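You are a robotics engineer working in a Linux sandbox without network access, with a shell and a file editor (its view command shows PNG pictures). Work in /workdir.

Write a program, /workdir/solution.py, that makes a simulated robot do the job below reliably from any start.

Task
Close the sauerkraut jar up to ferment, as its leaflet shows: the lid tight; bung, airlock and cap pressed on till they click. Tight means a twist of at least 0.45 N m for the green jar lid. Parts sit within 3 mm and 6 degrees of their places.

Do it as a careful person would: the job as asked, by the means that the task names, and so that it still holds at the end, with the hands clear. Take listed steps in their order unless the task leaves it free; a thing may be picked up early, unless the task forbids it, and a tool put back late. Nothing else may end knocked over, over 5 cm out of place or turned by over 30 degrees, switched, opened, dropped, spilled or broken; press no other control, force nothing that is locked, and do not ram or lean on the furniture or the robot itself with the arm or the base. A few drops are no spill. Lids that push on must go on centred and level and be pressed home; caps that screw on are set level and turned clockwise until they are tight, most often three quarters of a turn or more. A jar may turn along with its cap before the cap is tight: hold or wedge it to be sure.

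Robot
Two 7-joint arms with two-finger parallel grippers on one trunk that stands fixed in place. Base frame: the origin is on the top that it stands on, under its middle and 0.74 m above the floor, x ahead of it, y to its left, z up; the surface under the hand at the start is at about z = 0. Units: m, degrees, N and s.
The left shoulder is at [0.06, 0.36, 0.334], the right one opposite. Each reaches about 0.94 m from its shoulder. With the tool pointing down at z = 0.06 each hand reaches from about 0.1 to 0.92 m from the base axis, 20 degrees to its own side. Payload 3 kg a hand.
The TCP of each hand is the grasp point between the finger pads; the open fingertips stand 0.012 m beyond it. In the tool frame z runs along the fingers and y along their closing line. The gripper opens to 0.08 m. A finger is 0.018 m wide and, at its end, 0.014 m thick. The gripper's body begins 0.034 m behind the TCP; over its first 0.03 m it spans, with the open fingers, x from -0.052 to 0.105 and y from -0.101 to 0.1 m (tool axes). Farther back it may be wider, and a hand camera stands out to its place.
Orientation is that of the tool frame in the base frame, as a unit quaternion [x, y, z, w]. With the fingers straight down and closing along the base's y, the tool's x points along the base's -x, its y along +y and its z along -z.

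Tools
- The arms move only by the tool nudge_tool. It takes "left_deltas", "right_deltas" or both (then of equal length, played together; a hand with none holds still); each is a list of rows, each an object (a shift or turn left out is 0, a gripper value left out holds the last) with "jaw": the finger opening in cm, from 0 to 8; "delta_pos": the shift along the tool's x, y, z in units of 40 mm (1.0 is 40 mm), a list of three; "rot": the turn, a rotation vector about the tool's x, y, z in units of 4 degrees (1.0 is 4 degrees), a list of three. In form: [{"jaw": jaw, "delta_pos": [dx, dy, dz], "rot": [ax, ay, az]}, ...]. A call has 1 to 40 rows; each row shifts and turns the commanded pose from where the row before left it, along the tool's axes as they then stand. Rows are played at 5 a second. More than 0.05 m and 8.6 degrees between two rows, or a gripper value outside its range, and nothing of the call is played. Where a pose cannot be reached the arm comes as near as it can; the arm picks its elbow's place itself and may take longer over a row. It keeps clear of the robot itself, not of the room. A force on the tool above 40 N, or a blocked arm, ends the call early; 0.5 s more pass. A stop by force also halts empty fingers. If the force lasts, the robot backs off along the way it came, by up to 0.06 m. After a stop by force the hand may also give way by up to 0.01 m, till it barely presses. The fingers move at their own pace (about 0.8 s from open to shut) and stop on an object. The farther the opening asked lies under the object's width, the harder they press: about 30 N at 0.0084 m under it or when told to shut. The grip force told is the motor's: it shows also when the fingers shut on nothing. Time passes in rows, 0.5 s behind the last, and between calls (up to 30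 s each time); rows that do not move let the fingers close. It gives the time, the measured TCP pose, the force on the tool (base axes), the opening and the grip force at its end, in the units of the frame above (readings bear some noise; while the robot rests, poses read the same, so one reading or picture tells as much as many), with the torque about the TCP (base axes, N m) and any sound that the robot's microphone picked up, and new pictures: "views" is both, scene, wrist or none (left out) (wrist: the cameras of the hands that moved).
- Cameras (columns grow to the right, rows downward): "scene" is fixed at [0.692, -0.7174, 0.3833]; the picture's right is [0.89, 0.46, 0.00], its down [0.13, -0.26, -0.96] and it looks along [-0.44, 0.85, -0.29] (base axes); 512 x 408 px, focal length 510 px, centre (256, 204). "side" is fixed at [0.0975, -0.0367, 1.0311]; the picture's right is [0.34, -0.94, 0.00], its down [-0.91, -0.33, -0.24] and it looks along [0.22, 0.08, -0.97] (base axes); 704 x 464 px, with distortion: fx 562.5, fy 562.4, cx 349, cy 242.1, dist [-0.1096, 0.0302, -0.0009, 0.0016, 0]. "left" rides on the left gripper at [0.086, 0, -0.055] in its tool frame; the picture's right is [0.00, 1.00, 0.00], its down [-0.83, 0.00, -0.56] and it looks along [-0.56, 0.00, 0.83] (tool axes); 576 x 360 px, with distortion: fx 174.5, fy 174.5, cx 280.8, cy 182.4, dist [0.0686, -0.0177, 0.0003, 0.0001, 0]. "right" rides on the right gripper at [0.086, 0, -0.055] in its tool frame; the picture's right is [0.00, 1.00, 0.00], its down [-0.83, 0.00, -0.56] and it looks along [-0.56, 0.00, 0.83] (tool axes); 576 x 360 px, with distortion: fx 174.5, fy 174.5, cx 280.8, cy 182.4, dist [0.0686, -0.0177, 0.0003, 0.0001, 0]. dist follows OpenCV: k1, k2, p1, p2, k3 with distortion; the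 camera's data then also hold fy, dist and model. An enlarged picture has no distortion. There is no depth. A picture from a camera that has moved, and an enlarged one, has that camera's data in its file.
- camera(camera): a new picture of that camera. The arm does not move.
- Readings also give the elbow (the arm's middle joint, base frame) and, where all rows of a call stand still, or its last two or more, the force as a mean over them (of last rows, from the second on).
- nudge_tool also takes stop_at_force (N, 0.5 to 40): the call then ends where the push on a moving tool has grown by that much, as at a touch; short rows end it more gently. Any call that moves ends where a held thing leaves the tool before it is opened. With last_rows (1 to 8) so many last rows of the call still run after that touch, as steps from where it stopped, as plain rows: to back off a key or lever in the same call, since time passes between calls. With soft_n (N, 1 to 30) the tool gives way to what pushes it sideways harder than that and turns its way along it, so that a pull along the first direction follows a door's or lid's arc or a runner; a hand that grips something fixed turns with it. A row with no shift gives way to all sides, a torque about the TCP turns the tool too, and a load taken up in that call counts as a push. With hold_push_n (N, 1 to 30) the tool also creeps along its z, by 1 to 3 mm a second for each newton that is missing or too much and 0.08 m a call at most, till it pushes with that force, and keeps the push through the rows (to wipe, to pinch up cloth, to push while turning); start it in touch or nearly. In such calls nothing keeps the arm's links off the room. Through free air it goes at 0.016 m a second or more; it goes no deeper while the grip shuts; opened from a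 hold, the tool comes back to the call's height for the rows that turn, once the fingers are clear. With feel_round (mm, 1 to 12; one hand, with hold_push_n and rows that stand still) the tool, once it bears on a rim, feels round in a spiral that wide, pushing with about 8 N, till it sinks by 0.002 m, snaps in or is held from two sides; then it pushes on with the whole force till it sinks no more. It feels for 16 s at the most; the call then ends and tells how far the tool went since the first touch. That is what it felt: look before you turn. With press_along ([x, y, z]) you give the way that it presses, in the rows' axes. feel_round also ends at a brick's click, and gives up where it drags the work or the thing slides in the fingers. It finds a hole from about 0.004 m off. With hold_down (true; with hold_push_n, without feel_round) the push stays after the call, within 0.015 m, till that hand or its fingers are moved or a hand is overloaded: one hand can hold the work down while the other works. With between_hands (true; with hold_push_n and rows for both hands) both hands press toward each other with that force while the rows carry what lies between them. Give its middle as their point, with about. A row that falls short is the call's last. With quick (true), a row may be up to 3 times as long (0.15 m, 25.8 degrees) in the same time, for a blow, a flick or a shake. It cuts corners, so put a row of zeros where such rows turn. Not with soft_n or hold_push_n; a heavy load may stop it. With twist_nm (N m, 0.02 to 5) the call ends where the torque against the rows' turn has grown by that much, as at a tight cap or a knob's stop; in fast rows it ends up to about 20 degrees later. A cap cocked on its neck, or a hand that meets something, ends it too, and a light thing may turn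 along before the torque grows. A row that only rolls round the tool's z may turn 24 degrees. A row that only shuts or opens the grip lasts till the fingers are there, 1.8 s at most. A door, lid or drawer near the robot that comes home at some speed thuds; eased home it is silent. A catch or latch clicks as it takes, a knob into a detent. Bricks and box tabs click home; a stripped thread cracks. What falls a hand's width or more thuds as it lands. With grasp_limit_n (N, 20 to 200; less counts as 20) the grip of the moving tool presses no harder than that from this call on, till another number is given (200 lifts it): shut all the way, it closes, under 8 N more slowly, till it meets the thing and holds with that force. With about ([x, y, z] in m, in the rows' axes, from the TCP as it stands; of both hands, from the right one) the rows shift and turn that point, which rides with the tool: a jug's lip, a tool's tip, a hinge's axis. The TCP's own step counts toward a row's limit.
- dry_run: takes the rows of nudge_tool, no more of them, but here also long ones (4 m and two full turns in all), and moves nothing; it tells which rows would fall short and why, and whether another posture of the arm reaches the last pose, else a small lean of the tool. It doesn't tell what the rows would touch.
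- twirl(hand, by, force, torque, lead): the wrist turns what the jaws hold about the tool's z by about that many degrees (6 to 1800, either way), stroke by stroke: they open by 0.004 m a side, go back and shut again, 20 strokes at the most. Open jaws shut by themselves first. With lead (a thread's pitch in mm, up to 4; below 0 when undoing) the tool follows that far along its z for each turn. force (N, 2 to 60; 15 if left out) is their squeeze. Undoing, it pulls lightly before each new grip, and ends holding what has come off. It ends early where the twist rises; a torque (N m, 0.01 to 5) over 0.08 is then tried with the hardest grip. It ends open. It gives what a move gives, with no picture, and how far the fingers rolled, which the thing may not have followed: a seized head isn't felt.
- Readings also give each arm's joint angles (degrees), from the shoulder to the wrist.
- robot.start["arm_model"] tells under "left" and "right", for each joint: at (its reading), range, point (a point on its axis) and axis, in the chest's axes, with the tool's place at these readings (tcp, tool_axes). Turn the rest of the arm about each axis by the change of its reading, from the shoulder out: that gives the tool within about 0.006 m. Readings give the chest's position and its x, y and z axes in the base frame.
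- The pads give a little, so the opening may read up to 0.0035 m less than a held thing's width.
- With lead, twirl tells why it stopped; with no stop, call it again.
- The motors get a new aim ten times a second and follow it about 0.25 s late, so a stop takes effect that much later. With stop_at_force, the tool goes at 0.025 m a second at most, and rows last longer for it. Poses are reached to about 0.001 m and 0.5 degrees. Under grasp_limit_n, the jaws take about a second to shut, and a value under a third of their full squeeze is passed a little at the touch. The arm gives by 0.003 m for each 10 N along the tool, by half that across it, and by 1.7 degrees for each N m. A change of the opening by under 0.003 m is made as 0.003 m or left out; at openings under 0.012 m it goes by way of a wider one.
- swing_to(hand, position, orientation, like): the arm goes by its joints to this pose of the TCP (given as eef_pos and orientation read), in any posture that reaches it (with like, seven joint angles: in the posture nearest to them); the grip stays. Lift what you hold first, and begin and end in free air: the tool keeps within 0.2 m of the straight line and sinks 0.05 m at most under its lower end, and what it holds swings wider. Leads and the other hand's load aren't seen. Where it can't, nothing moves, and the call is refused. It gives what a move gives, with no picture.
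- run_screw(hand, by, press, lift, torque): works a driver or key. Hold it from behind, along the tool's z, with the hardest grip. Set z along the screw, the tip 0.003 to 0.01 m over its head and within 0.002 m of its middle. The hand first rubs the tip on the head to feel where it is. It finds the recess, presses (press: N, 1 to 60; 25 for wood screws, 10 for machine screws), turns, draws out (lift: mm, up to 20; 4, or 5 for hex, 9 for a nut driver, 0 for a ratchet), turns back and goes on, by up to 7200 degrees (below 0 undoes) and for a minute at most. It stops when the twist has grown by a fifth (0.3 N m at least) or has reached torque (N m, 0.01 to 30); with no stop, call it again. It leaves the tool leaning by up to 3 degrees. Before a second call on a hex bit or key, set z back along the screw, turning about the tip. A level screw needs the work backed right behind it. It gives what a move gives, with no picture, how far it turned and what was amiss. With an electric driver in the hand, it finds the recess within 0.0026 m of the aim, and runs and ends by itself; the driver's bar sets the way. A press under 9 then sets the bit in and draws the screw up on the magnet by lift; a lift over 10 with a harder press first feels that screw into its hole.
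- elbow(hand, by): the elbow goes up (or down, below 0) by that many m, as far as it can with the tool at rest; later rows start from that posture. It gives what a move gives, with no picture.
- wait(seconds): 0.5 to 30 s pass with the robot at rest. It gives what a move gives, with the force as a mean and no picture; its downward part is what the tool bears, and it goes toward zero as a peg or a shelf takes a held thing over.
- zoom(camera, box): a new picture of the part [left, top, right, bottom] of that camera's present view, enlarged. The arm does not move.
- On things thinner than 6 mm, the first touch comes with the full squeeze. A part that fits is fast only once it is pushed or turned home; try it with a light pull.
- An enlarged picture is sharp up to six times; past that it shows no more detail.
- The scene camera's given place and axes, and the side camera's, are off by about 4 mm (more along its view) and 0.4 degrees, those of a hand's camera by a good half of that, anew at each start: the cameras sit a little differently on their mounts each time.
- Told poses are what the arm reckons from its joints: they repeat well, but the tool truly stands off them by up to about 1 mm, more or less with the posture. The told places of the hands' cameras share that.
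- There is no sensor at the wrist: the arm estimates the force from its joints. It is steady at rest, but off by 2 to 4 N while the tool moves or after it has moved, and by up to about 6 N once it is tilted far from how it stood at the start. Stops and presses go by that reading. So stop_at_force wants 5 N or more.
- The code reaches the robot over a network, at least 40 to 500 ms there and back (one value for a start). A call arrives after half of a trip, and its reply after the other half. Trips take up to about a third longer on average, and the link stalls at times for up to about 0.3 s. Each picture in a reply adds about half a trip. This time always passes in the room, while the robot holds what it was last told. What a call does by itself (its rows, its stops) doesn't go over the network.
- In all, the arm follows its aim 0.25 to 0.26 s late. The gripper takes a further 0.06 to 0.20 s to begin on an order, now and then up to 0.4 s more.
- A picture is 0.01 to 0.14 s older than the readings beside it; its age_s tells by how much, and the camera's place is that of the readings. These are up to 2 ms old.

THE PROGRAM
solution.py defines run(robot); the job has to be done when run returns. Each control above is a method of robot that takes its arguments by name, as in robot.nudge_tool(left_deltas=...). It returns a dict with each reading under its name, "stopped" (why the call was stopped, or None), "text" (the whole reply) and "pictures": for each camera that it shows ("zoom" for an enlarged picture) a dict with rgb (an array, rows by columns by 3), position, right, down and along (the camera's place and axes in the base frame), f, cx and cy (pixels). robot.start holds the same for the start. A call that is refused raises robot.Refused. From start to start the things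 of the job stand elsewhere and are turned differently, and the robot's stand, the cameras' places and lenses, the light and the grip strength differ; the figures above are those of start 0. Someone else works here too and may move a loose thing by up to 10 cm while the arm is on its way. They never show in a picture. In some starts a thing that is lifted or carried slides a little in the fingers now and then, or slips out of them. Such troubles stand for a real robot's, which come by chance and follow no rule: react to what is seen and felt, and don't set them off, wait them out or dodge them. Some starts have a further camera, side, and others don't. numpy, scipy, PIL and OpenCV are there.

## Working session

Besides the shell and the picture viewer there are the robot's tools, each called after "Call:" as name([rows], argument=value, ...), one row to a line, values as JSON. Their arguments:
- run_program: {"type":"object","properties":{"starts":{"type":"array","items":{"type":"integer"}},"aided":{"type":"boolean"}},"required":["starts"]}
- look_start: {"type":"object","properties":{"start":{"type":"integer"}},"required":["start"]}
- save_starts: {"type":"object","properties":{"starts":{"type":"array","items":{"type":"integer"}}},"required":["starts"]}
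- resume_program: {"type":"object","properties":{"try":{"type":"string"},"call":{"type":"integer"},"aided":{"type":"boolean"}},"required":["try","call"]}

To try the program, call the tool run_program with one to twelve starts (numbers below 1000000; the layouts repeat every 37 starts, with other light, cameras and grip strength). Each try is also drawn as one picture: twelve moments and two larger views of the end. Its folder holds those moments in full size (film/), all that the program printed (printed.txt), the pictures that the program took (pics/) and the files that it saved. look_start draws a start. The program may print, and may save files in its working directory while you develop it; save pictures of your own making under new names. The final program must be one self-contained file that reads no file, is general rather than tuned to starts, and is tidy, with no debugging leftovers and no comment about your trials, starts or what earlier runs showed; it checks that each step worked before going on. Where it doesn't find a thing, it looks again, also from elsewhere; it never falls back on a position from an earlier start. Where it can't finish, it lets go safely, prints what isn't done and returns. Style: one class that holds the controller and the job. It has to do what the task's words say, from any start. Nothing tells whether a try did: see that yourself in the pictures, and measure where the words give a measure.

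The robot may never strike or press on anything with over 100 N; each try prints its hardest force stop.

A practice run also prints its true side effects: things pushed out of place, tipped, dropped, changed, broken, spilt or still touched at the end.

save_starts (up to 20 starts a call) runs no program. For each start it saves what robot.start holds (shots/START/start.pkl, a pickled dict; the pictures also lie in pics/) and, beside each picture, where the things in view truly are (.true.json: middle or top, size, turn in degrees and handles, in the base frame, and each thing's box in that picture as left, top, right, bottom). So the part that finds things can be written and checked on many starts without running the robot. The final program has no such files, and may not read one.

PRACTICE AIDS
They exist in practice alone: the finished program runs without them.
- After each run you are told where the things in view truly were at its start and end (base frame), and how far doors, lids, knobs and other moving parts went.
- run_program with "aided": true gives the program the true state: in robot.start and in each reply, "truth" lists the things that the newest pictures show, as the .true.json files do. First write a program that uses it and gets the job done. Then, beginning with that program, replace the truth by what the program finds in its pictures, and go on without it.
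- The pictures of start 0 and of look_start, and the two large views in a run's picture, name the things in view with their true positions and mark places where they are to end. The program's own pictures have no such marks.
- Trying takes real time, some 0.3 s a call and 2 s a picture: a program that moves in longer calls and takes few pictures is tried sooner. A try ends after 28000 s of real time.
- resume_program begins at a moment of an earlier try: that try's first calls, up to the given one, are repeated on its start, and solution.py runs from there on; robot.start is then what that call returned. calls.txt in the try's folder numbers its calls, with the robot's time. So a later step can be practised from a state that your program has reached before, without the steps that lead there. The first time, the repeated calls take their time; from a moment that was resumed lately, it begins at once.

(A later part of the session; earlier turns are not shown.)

Call:
run_program(starts=[163,12,1,68,72,62], aided=true)

```text
start 163: the program ran to its end; ended at 528 s after 349 calls; force stops 0; side effects: none; picture: runs/103_start163/film.png
truly, at the start (base frame, m): sauerkraut jar middle [0.347, 0.014, 0.059], turned 92.0 degrees; cabbage guard middle [0.255, 0.278, 0.027], turned 151.0 degrees; stoneware weight middle [0.305, 0.163, 0.024], turned -90.0 degrees; jar seal middle [0.46, 0.302, 0.015], turned 85.0 degrees; airlock bell middle [0.306, -0.098, 0.018], turned -109.0 degrees; green jar lid middle [0.43, 0.165, 0.028], turned -90.0 degrees; rubber bung middle [0.375, -0.195, 0.022], turned 24.0 degrees; airlock body middle [0.427, -0.078, 0.018], turned -151.0 degrees; airlock cap middle [0.291, -0.218, 0.016], turned -12.0 degrees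; fermenting jar leaflet middle [0.625, 0.052, 0.133], turned -90.0 degrees; airlock board middle [0.363, -0.213, 0.017], turned -77.0 degrees
truly, at the end (base frame, m): sauerkraut jar middle [0.346, 0.014, 0.059], turned 76.0 degrees; cabbage guard middle [0.346, 0.013, 0.097], turned 147.0 degrees; stoneware weight middle [0.347, 0.013, 0.098], turned -122.0 degrees; jar seal middle [0.347, 0.013, 0.117], turned 41.0 degrees; airlock bell middle [0.306, -0.098, 0.018], turned -109.0 degrees; green jar lid middle [0.346, 0.014, 0.123], turned 50.0 degrees; rubber bung middle [0.375, -0.195, 0.022], turned 24.0 degrees; airlock body middle [0.427, -0.078, 0.018], turned -151.0 degrees; airlock cap middle [0.291, -0.218, 0.016], turned -12.0 degrees; jar parts board middle [0.37, 0.225, 0.005], turned -90.0 degrees; fermenting jar leaflet middle [0.625, 0.052, 0.133], turned -90.0 degrees; airlock board middle [0.363, -0.213, 0.017], turned -77.0 degrees
[]

start 12: the program ran to its end; ended at 432 s after 382 calls; force stops 0; side effects: none; picture: runs/103_start12/film.png
truly, at the start (base frame, m): sauerkraut jar middle [0.339, 0.093, 0.059], turned -172.0 degrees; cabbage guard middle [0.258, 0.445, 0.027], turned -177.0 degrees; stoneware weight middle [0.223, 0.28, 0.02], turned 54.0 degrees; jar seal middle [0.467, 0.471, 0.012], turned -43.0 degrees; airlock bell middle [0.421, -0.194, 0.018], turned 72.0 degrees; green jar lid middle [0.417, 0.321, 0.028], turned -180.0 degrees; rubber bung middle [0.33, -0.011, 0.022], turned 26.0 degrees; airlock body middle [0.399, -0.091, 0.027], turned -77.0 degrees; airlock cap middle [0.271, -0.02, 0.012], turned -178.0 degrees; fermenting jar leaflet middle [0.627, 0.033, 0.133], turned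 -92.0 degrees; airlock board middle [0.355, -0.09, 0.017], turned -90.0 degrees; jar parts board middle [0.366, 0.325, 0.005], turned -91.0 degrees
truly, at the end (base frame, m): sauerkraut jar middle [0.337, 0.092, 0.059], turned 173.0 degrees; cabbage guard middle [0.337, 0.092, 0.097], turned 118.0 degrees; stoneware weight middle [0.336, 0.093, 0.098], turned 56.0 degrees; jar seal middle [0.337, 0.092, 0.117], turned -175.0 degrees; airlock bell middle [0.421, -0.194, 0.018], turned 72.0 degrees; green jar lid middle [0.337, 0.092, 0.123], turned -69.0 degrees; rubber bung middle [0.33, -0.011, 0.022], turned 26.0 degrees; airlock body middle [0.399, -0.091, 0.027], turned -77.0 degrees; airlock cap middle [0.271, -0.02, 0.012], turned -178.0 degrees; airlock board middle [0.355, -0.09, 0.017], turned -90.0 degrees; jar parts board middle [0.366, 0.325, 0.005], turned -91.0 degrees; fermenting jar leaflet middle [0.627, 0.033, 0.133], turned -92.0 degrees
['the fingers met something on their way to the seal']

start 1: the program ran to its end; ended at 407 s after 362 calls; force stops 0; side effects: none; picture: runs/103_start1/film.png
truly, at the start (base frame, m): sauerkraut jar middle [0.284, 0.055, 0.059], turned 57.0 degrees; cabbage guard middle [0.196, 0.396, 0.027], turned 123.0 degrees; stoneware weight middle [0.227, 0.227, 0.024], turned -106.0 degrees; jar seal middle [0.318, 0.462, 0.011], turned -14.0 degrees; airlock bell middle [0.264, -0.099, 0.027], turned -46.0 degrees; green jar lid middle [0.369, 0.242, 0.028], turned -88.0 degrees; rubber bung middle [0.394, -0.231, 0.013], turned 81.0 degrees; airlock body middle [0.361, -0.117, 0.027], turned -62.0 degrees; airlock cap middle [0.221, -0.205, 0.013], turned 57.0 degrees; fermenting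 jar leaflet middle [0.566, 0.097, 0.133], turned -93.0 degrees; airlock board middle [0.305, -0.14, 0.017], turned -90.0 degrees
truly, at the end (base frame, m): sauerkraut jar middle [0.288, 0.056, 0.059], turned 25.0 degrees; cabbage guard middle [0.287, 0.056, 0.097], turned 31.0 degrees; stoneware weight middle [0.287, 0.055, 0.098], turned -152.0 degrees; jar seal middle [0.287, 0.056, 0.117], turned -108.0 degrees; airlock bell middle [0.264, -0.099, 0.027], turned -46.0 degrees; green jar lid middle [0.288, 0.056, 0.124], turned 67.0 degrees; rubber bung middle [0.394, -0.231, 0.013], turned 81.0 degrees; airlock body middle [0.361, -0.117, 0.027], turned -62.0 degrees; airlock cap middle [0.221, -0.205, 0.013], turned 57.0 degrees; airlock board middle [0.305, -0.14, 0.017], turned -90.0 degrees; fermenting jar leaflet middle [0.566, 0.097, 0.133], turned -93.0 degrees; jar parts board middle [0.307, 0.3, 0.005], turned -88.0 degrees
[]

start 68: the program ran to its end; ended at 402 s after 361 calls; force stops 0; side effects: none; picture: runs/103_start68/film.png
truly, at the start (base frame, m): sauerkraut jar middle [0.286, 0.112, 0.059], turned -82.0 degrees; cabbage guard middle [0.238, 0.432, 0.027], turned -64.0 degrees; stoneware weight middle [0.27, 0.324, 0.024], turned -81.0 degrees; jar seal middle [0.362, 0.462, 0.015], turned -97.0 degrees; airlock bell middle [0.402, -0.211, 0.01], turned -147.0 degrees; green jar lid middle [0.397, 0.302, 0.028], turned 7.0 degrees; rubber bung middle [0.32, -0.1, 0.022], turned -121.0 degrees; airlock body middle [0.309, 0.041, 0.018], turned -114.0 degrees; airlock cap middle [0.361, -0.024, 0.013], turned 134.0 degrees; fermenting jar leaflet middle [0.578, 0.079, 0.133], turned -89.0 degrees;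 airlock board middle [0.32, -0.109, 0.017], turned -96.0 degrees; jar parts board middle [0.306, 0.344, 0.005], turned -84.0 degrees
truly, at the end (base frame, m): sauerkraut jar middle [0.283, 0.112, 0.059], turned -100.0 degrees; cabbage guard middle [0.283, 0.113, 0.097], turned -160.0 degrees; stoneware weight middle [0.283, 0.113, 0.098], turned -74.0 degrees; jar seal middle [0.284, 0.112, 0.117], turned -140.0 degrees; airlock bell middle [0.402, -0.211, 0.01], turned -147.0 degrees; green jar lid middle [0.283, 0.112, 0.123], turned 109.0 degrees; rubber bung middle [0.32, -0.1, 0.022], turned -121.0 degrees; airlock body middle [0.311, 0.041, 0.018], turned -113.0 degrees; airlock cap middle [0.361, -0.024, 0.013], turned 134.0 degrees; airlock board middle [0.32, -0.109, 0.017], turned -96.0 degrees; jar parts board middle [0.306, 0.344, 0.005], turned -84.0 degrees; fermenting jar leaflet middle [0.578, 0.079, 0.133], turned -89.0 degrees
[]

start 72: the program ran to its end; ended at 431 s after 370 calls; force stops 0; side effects: none; picture: runs/103_start72/film.png
truly, at the start (base frame, m): sauerkraut jar middle [0.39, -0.03, 0.059], turned -88.0 degrees; cabbage guard middle [0.274, 0.363, 0.027], turned 16.0 degrees; stoneware weight middle [0.238, 0.203, 0.024], turned 122.0 degrees; jar seal middle [0.469, 0.322, 0.013], turned 138.0 degrees; airlock bell middle [0.378, -0.256, 0.027], turned -96.0 degrees; green jar lid middle [0.397, 0.171, 0.028], turned -95.0 degrees; rubber bung middle [0.268, -0.126, 0.013], turned -20.0 degrees; airlock body middle [0.341, -0.181, 0.027], turned 174.0 degrees; airlock cap middle [0.283, -0.233, 0.012], turned -175.0 degrees; fermenting jar leaflet middle [0.631, -0.012, 0.133], turned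 -89.0 degrees; airlock board middle [0.381, -0.205, 0.017], turned -102.0 degrees; jar parts board middle [0.343, 0.236, 0.005], turned -95.0 degrees
truly, at the end (base frame, m): sauerkraut jar middle [0.39, -0.031, 0.059], turned -108.0 degrees; cabbage guard middle [0.39, -0.031, 0.097], turned 13.0 degrees; stoneware weight middle [0.39, -0.031, 0.098], turned 163.0 degrees; jar seal middle [0.39, -0.031, 0.117], turned 48.0 degrees; airlock bell middle [0.378, -0.256, 0.027], turned -96.0 degrees; green jar lid middle [0.39, -0.031, 0.123], turned 51.0 degrees; rubber bung middle [0.268, -0.126, 0.013], turned -20.0 degrees; airlock body middle [0.341, -0.181, 0.027], turned 174.0 degrees; airlock cap middle [0.283, -0.233, 0.012], turned -175.0 degrees; fermenting jar leaflet middle [0.631, -0.012, 0.133], turned -89.0 degrees; airlock board middle [0.381, -0.205, 0.017], turned -102.0 degrees; jar parts board middle [0.343, 0.236, 0.005], turned -95.0 degrees
[]

start 62: the program ran to its end; ended at 502 s after 362 calls; force stops 0; side effects: none; picture: runs/103_start62/film.png
truly, at the start (base frame, m): sauerkraut jar middle [0.371, 0.105, 0.059], turned -80.0 degrees; cabbage guard middle [0.272, 0.432, 0.027], turned -94.0 degrees; stoneware weight middle [0.251, 0.308, 0.024], turned 135.0 degrees; jar seal middle [0.428, 0.412, 0.015], turned -114.0 degrees; airlock bell middle [0.344, 0.004, 0.027], turned 74.0 degrees; green jar lid middle [0.397, 0.262, 0.028], turned -163.0 degrees; rubber bung middle [0.445, -0.05, 0.013], turned -25.0 degrees; airlock body middle [0.466, -0.164, 0.018], turned -14.0 degrees; airlock cap middle [0.314, -0.093, 0.016], turned -61.0 degrees; fermenting jar leaflet middle [0.624, 0.086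, 0.133], turned -91.0 degrees; jar parts board middle [0.355, 0.327, 0.005], turned -97.0 degrees; airlock board middle [0.338, -0.072, 0.017], turned -97.0 degrees
truly, at the end (base frame, m): sauerkraut jar middle [0.369, 0.104, 0.059], turned -99.0 degrees; cabbage guard middle [0.37, 0.104, 0.097], turned -134.0 degrees; stoneware weight middle [0.37, 0.104, 0.098], turned 34.0 degrees; jar seal middle [0.369, 0.104, 0.117], turned 153.0 degrees; airlock bell middle [0.344, 0.004, 0.027], turned 74.0 degrees; green jar lid middle [0.369, 0.104, 0.123], turned -17.0 degrees; rubber bung middle [0.445, -0.05, 0.013], turned -25.0 degrees; airlock body middle [0.466, -0.164, 0.018], turned -14.0 degrees; airlock cap middle [0.314, -0.093, 0.016], turned -61.0 degrees; airlock board middle [0.338, -0.072, 0.017], turned -97.0 degrees; fermenting jar leaflet middle [0.624, 0.086, 0.133], turned -91.0 degrees; jar parts board middle [0.355, 0.327, 0.005], turned -97.0 degrees
[]
```

```bash
cd /workdir && for d in runs/103_*; do echo $d; grep -E "@|bear on lid|passed its|TROUBLE|GUARD|FINAL" $d/log.txt | cut -c1-170; done
```

```text
runs/103_start1
[54 69] !! GUARD [-2.  1.]
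[66 84] !! GUARD [0. 0.]
[173 224] * bear on lid 516 jar 57 rel 148
[214 270] * bear on lid 207 jar 57 rel 97
[254 308] * bear on lid 0 jar 26 rel 267
[270 324] @ 12 mean -0.02 sd 0.07 F 12.1 -0.00 0.10 -0.00 0.01 -0.03 -0.11 -0.09 0.10 jar 26 rel 273
[285 338] @ 24 mean 0.17 sd 0.08 F 24.1 0.12 0.11 0.07 0.07 0.15 0.25 0.27 0.22 jar 26 rel 279
[298 350] @ 29 mean 0.16 sd 0.04 F 28.8 0.29 0.24 0.24 0.20 0.15 0.14 0.14 0.11 jar 26 rel 286
[316 366] @ 24 mean 0.17 sd 0.10 F 24.2 0.13 0.20 0.13 -0.02 0.11 0.15 0.10 0.09 0.12 0.13 0.23 0.34 0.31 0.30 0.26 0.19 jar 25 rel 297
[330 379] @ 24 mean 0.09 sd 0.04 F 23.8 0.25 0.15 0.15 0.14 0.11 0.10 0.10 0.14 0.08 0.04 -0.00 0.07 jar 25 rel 306
[350 397] @ 29 mean 0.12 sd 0.05 F 28.8 0.13 0.07 0.09 0.17 0.11 0.06 0.14 0.16 0.12 -0.00 0.17 0.20 0.14 0.09 jar 25 rel 318
[362 406] FINAL guard [-1  0 97] t0 weight [-1 -1 98] t0 seal [ -1   0 117] t0 lid [  0   0 124] t0 bung [ 106 -287   13] t0 body [  73 -173   27] t90 bell [ -24 -155   2
runs/103_start12
[112 149] * TROUBLE Trouble('the fingers met something on their way to the seal') 
[195 248] * bear on lid 516 jar -173 rel 56
[236 295] * bear on lid 208 jar -173 rel 3
[277 335] * bear on lid 0 jar -173 rel 211
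[291 349] @ 12 mean 0.02 sd 0.05 F 11.4 -0.04 0.08 0.09 0.04 -0.01 0.02 0.03 -0.06 jar -173 rel 216
[308 365] @ 24 mean -0.11 sd 0.08 F 24.0 0.09 -0.01 0.03 -0.11 -0.20 -0.18 -0.16 -0.06 jar -173 rel 222
[320 376] @ 29 mean 0.03 sd 0.05 F 29.3 -0.02 -0.06 -0.06 0.01 0.04 0.05 0.09 0.07 jar -173 rel 229
[338 392] @ 24 mean 0.10 sd 0.12 F 24.1 0.09 -0.03 0.04 -0.09 -0.02 0.09 0.16 0.14 0.07 0.03 -0.03 0.00 0.14 0.26 0.32 0.32 jar -173 rel 241
[352 405] @ 24 mean 0.59 sd 0.13 F 23.2 0.52 0.59 0.58 0.57 0.50 0.32 0.50 0.53 0.77 0.66 0.69 0.74 jar -178 rel 241
[370 422] @ 29 mean 0.86 sd 0.07 F 29.3 0.70 0.77 0.78 0.85 0.87 1.00 0.90 0.81 0.81 0.78 0.96 0.76 0.86 0.87 jar 173 rel 242
[382 431] FINAL guard [ 0  0 97] t0 weight [-1  1 98] t0 seal [  0   0 117] t0 lid [  0   0 123] t0 bung [  -7 -103   22] t0 body [  62 -183   27] t91 bell [  84 -286   1
runs/103_start163
[163 274] * bear on lid 516 jar 92 rel 201
[204 336] * bear on lid 208 jar 92 rel 148
[245 392] * bear on lid 0 jar 92 rel 353
[261 414] @ 12 mean 0.00 sd 0.06 F 11.8 -0.01 0.03 0.07 0.04 0.04 -0.07 0.00 -0.08 jar 92 rel 358
[275 432] @ 24 mean -0.03 sd 0.01 F 23.3 -0.02 0.04 -0.04 -0.01 -0.03 -0.03 -0.05 -0.04 jar 92 rel 4
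[287 448] @ 29 mean 0.04 sd 0.04 F 29.4 -0.02 0.00 0.04 -0.06 0.04 0.08 0.04 0.06 jar 91 rel 10
[305 471] @ 24 mean -0.01 sd 0.05 F 24.2 0.08 0.09 0.00 -0.01 0.03 -0.04 -0.02 -0.04 -0.08 -0.03 -0.07 -0.07 -0.03 0.01 0.08 0.10 jar 91 rel 22
[319 489] @ 24 mean 0.59 sd 0.16 F 24.1 0.14 0.19 0.23 0.36 0.59 0.70 0.75 0.70 0.59 0.68 0.58 0.70 jar 87 rel 26
[337 512] @ 29 mean 0.81 sd 0.05 F 28.8 0.66 0.89 0.87 0.92 0.82 0.77 0.80 0.72 0.72 0.82 0.83 0.85 0.82 0.80 jar 77 rel 26
[349 525] FINAL guard [ 0 -1 97] t0 weight [ 1 -1 98] t0 seal [  1  -1 117] t0 lid [  0   0 123] t0 bung [  29 -209   22] t0 body [ 81 -92  18] t90 bell [ -40 -112   18] 
runs/103_start62
[174 267] * bear on lid 516 jar -80 rel 92
[216 326] * bear on lid 210 jar -80 rel 39
[257 377] * bear on lid 0 jar -80 rel 249
[271 395] @ 12 mean 0.17 sd 0.03 F 11.7 -0.08 0.00 0.17 0.21 0.14 0.12 0.19 0.21 jar -81 rel 254
[286 412] @ 24 mean 0.04 sd 0.12 F 24.6 0.16 0.16 0.11 0.11 0.21 -0.01 -0.18 0.01 jar -81 rel 260
[299 428] @ 29 mean -0.01 sd 0.03 F 28.2 0.04 -0.05 0.01 0.02 0.00 -0.06 -0.02 0.01 jar -81 rel 267
[317 449] @ 24 mean 0.11 sd 0.19 F 24.2 -0.08 0.11 -0.03 -0.03 -0.04 -0.12 -0.04 0.01 0.00 0.03 0.08 0.15 0.26 0.36 0.42 0.52 jar -81 rel 278
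[331 466] @ 24 mean 0.65 sd 0.09 F 24.2 0.49 0.54 0.49 0.76 0.69 0.71 0.74 0.67 0.61 0.72 0.54 0.59 jar -89 rel 278
[350 488] @ 29 mean 0.68 sd 0.12 F 29.2 0.62 0.68 0.67 0.64 0.69 0.66 0.68 0.77 0.86 0.83 0.77 0.41 0.54 0.61 jar -98 rel 279
[362 500] FINAL guard [ 1  0 97] t0 weight [ 1  0 98] t0 seal [  0   0 117] t0 lid [  0   0 123] t0 bung [  76 -154   13] t0 body [  97 -268   18] t90 bell [ -25 -100   2
runs/103_start68
[173 216] * bear on lid 516 jar -82 rel 324
[217 265] * bear on lid 190 jar -82 rel 290
[258 306] * bear on lid 0 jar -82 rel 119
[273 321] @ 12 mean 0.06 sd 0.02 F 11.6 0.19 0.14 0.07 0.08 0.09 0.02 0.05 0.07 jar -82 rel 126
[287 334] @ 24 mean 0.09 sd 0.04 F 23.8 0.03 0.02 0.07 0.03 0.08 0.10 0.13 0.14 jar -82 rel 132
[300 346] @ 29 mean 0.12 sd 0.03 F 28.5 0.16 0.08 0.13 0.10 0.09 0.12 0.12 0.17 jar -82 rel 138
[318 363] @ 24 mean 0.15 sd 0.17 F 24.0 0.20 0.03 0.05 0.04 -0.00 0.09 0.08 0.09 0.02 0.01 0.07 0.12 0.18 0.32 0.45 0.57 jar -82 rel 150
[332 376] @ 24 mean 0.60 sd 0.05 F 24.0 0.60 0.66 0.66 0.64 0.55 0.57 0.69 0.59 0.57 0.52 0.62 0.60 jar -89 rel 150
[349 392] @ 29 mean 0.71 sd 0.07 F 29.3 0.58 0.63 0.59 0.62 0.74 0.67 0.74 0.83 0.77 0.70 0.69 0.81 0.77 0.62 jar -99 rel 151
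[361 401] FINAL guard [ 0  1 97] t0 weight [ 0  1 98] t0 seal [  1   0 117] t0 lid [  0   0 123] t0 bung [  37 -212   22] t0 body [ 28 -71  18] t90 bell [ 119 -323   10] 
runs/103_start72
[79 103] !! GUARD [-2. -1.]
[92 123] !! GUARD [ 0. -1.]
[180 237] * bear on lid 516 jar -88 rel 15
[224 288] * bear on lid 180 jar -88 rel 350
[265 330] * bear on lid 0 jar -89 rel 169
[281 346] @ 12 mean 0.05 sd 0.04 F 12.1 0.03 0.13 0.06 0.09 0.09 -0.00 -0.01 0.05 jar -89 rel 175
[295 360] @ 24 mean -0.03 sd 0.04 F 23.6 -0.16 -0.01 -0.00 -0.04 0.01 -0.01 -0.04 -0.11 jar -89 rel 181
[308 372] @ 29 mean 0.03 sd 0.05 F 29.5 0.01 -0.01 -0.03 -0.01 0.03 0.11 0.07 -0.00 jar -89 rel 187
[326 390] @ 24 mean 0.04 sd 0.11 F 23.9 0.01 -0.08 -0.06 -0.01 0.05 0.05 -0.00 0.02 0.02 0.02 -0.06 -0.06 -0.02 0.05 0.27 0.32 jar -89 rel 199
[340 403] @ 24 mean 0.65 sd 0.03 F 24.2 0.50 0.74 0.67 0.66 0.58 0.65 0.64 0.64 0.67 0.65 0.66 0.68 jar -97 rel 200
[358 421] @ 29 mean 0.77 sd 0.07 F 29.0 0.69 0.83 0.74 0.79 0.80 0.88 0.75 0.63 0.79 0.81 0.88 0.72 0.71 0.74 jar -107 rel 201
[370 430] FINAL guard [ 0  0 97] t0 weight [ 0  0 98] t0 seal [  0   0 117] t0 lid [  0   0 123] t0 bung [-122  -95   13] t0 body [ -49 -150   27] t90 bell [ -12 -225   2
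```

```bash
cd /workdir; ./lg 103_start1 220 | sed -n '/let go/,$p' | grep -A40 "=== add lid" | grep -v "@" | tail -26; grep -h "run down" runs/103*/log.txt | cut -c1-150; awk '$1>=165 && $1<=256' runs/103_start1/swings.txt; sed -n 212,246p runs/103_start1/calls.txt | tr '\n' ' '
```

```text
[157 204] v44 check_host jar OK sup 0.84 fill -0.83 at [283.6  55.6  59.2] tilt 0.4 err [-0.4  0.6  0.2] 0 0.1s
[160 209] * let go [0.9 9.9 0.4]
[166 215] v45 check_host jar OK sup 0.84 fill -0.86 at [283.6  55.8  59.7] tilt 0.4 err [-0.4  0.8  0.7] 0 0.1s
[167 215] v46 seen_on_seat lid OK sup 0.87 fill 0.62 at [284.   55.5 130.9] tilt 0.3 err [-0.   0.5 -0.1] 0 0.2s
[167 215] * off seat lid True [0.1 6.7 0.3]
[173 224] * bear on lid 516 jar 57 rel 148
[178 230] * borne 1.8 [-1.9  0.3 13.4]
[197 249] * run down 207 3/12/1 -12/13/1 -13/16/3 -19/11/1 -11/14/0 -10/14/1 14/15/0 7/15/3 -2/14/0 jar 57 rel 97
[205 257] v47 check_host jar OK sup 0.78 fill -0.83 at [285.1  55.3  59.7] tilt 0.4 err [0.1 0.3 0.7] 0 0.1s
[206 257] v48 seen_on_seat lid OK sup 0.91 fill 0.80 at [285.   55.  126.6] tilt 0.3 err [ 0.   0.  -0.4] 0 0.2s
[206 257] * off seat lid True [0.3 2.4 0.7]
[214 270] * bear on lid 207 jar 57 rel 97
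[219 276] * borne 1.7 [-1.4  2.  12.9]
[232 289] * run down 0 -12/13/0 7/13/0 4/13/2 43/15/3 6/18/3 0/14/0 jar 26 rel 267
[240 296] v49 check_host jar OK sup 0.89 fill -0.80 at [287.2  56.6  60.2] tilt 0.2 err [-0.8  0.6  1.2] 0 0.1s
[241 296] v50 seen_on_seat lid OK sup 0.91 fill 0.69 at [287.3  56.4 124.3] tilt 0.3 err [-0.7  0.4  0.3] 0 0.2s
[241 296] * off seat lid True [ 0.  -0.4  0.2]
[253 308] * TWIST idle -0.04 ['-4', '-5', '-2', '-3', '-12', '-2', '-5', '1'] [ 47.5 -10.2   6.1 159.8   2.3  30.3  -6.5]
[254 308] * bear on lid 0 jar 26 rel 267
[256 312]     left {'stop_at_force': 9} stopped in row 4  F F [0.6 0.1 0.5] T [0.28, -0.12, 0.02] at [287.6  56.6 140.1]
[260 316] * borne 1.8 [-1.   0.5 10.4]
[360 406] v51 check_host jar OK sup 0.90 fill -0.82 at [287.2  57.   60.7] tilt 0.2 err [-0.8  1.   1.7] 0 0.1s
[361 406] v52 seen_on_seat lid OK sup 0.88 fill 0.52 at [287.5  56.7 123.6] tilt 0.2 err [-0.5  0.7 -0.4] 0 0.1s
[361 406] * off seat lid True [ 0.2 -1.6  0.3]
[361 406] now guard [-1  0 97] t0 weight [-1 -1 98] t0 lid [  0   0 124] t0
[362 406] FINAL guard [-1  0 97] t0 weight [-1 -1 98] t0 seal [ -1   0 117] t0 lid [  0   0 124] t0 bung [ 106 -287   13] t0 body [  73 -173   27] t90 bell [ -24 -155   27] t0 cap [ -67 -261   13] t19
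[197 249] * run down 207 3/12/1 -12/13/1 -13/16/3 -19/11/1 -11/14/0 -10/14/1 14/15/0 7/15/3 -2/14/0 jar 57 rel 97
[232 289] * run down 0 -12/13/0 7/13/0 4/13/2 43/15/3 6/18/3 0/14/0 jar 26 rel 267
[219 274] * run down 208 -2/10/1 -3/12/1 -15/16/3 -26/14/4 11/15/5 -10/13/1 -17/16/2 6/12/1 -14/15/1 jar -173 rel 3
[255 315] * run down 0 -19/14/3 -7/15/5 -24/15/3 1/12/2 -2/16/2 -15/14/3 jar -173 rel 211
[187 308] * run down 208 -10/12/4 1/15/2 8/12/2 -5/14/2 6/15/0 -3/15/1 -9/15/1 16/15/1 3/12/0 jar 92 rel 148
[223 363] * run down 0 9/12/0 22/15/2 9/15/2 5/15/6 -6/16/3 14/16/3 jar 92 rel 353
[199 300] * run down 210 9/11/1 13/15/4 21/15/5 27/16/5 18/16/5 23/12/1 20/16/7 33/17/5 17/13/4 jar -80 rel 39
[235 351] * run down 0 21/15/3 28/13/2 27/15/0 13/15/2 -1/13/4 24/16/4 jar -80 rel 248
[200 245] * run down 190 -8/12/2 9/11/2 -4/14/0 1/15/0 5/15/1 -12/14/1 -6/16/1 3/17/5 8/15/4 14/14/2 jar -82 rel 290
[236 286] * run down 0 -2/12/3 -7/15/4 0/14/3 4/16/5 -1/15/4 -1/15/5 jar -82 rel 119
[207 267] * run down 180 4/14/1 2/12/2 18/17/3 5/14/4 -10/16/2 2/13/2 9/15/3 13/16/0 9/14/1 1/14/2 jar -88 rel 351
[243 309] * run down 0 23/12/1 17/17/5 14/14/5 7/15/4 25/16/3 15/15/0 jar -89 rel 169
168 left [ 41.4 -17.7  13.3 158.3   6.3  39.4 -17.9] [ 40.2 -17.8  14.5 158.4   7.3  39.3 -18.7]
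169 left [ 40.7 -17.7  13.9 158.4   6.8  39.1  44.2] [ 39.7 -17.8  15.1 158.5   7.4  39.   43.9]
170 left [ 41.2 -17.6  13.4 158.4   6.4  38.9 107. ] [ 37.8 -17.8  17.1 158.3   8.   39.1 106.1]
207 left [  61.1  -16.8   -8.   158.7   -3.7   37.9 -134.1] [  60.6  -16.7   -7.5  158.7   -3.6   38.  -134.2]
208 left [ 57.7 -16.6  -4.4 158.6  -2.2  38.  -74.8] [ 54.6 -16.5  -1.2 158.6  -0.4  38.1 -76.2]
209 left [ 52.8 -16.4   0.8 158.6   0.5  38.  -16.3] [ 50.1 -16.5   3.7 158.7   1.9  37.8 -17.3]
210 left [ 49.6 -16.4   4.2 158.6   2.   37.8  43.1] [ 47.2 -16.5   6.9 158.7   3.1  37.7  42.6]
211 left [ 49.2 -16.3   4.7 158.5   2.2  37.8 103.4] [ 45.4 -16.7   8.9 158.7   3.9  37.5 102.3]
242 left [ 55.2 -15.9  -2.  158.6  -0.9  37.3 -49.9] [ 52.7 -15.9   0.7 158.6   0.4  37.3 -50.8]
243 left [ 49.8 -15.9   3.6 158.6   1.6  37.4   0. ] [ 47.3 -16.    6.2 158.5   2.9  37.4  -1. ]
212 268.8 s nudge_tool 213 270.0 s nudge_tool 214 270.1 s camera 215 271.9 s nudge_tool 216 273.0 s nudge_tool 217 274.0 s nudge_tool 218 274.9 s nudge_tool 219 275.9 s nudge_tool 220 277.1 s nudge_tool 221 278.0 s nudge_tool 222 279.2 s nudge_tool 223 280.2 s nudge_tool 224 281.3 s nudge_tool 225 282.3 s nudge_tool 226 283.5 s nudge_tool 227 284.4 s nudge_tool 228 285.6 s nudge_tool 229 286.6 s nudge_tool 230 287.7 s nudge_tool 231 288.7 s nudge_tool 232 288.8 s camera 233 289.7 s nudge_tool 234 290.7 s nudge_tool 235 291.9 s nudge_tool 236 293.0 s nudge_tool 237 294.0 s nudge_tool 238 294.8 s nudge_tool 239 295.8 s wait 240 295.9 s zoom 241 296.1 s zoom 242 298.3 s swing_to 243 300.2 s swing_to 244 301.2 s nudge_tool 245 302.3 s nudge_tool 246 303.1 s nudge_tool 
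```

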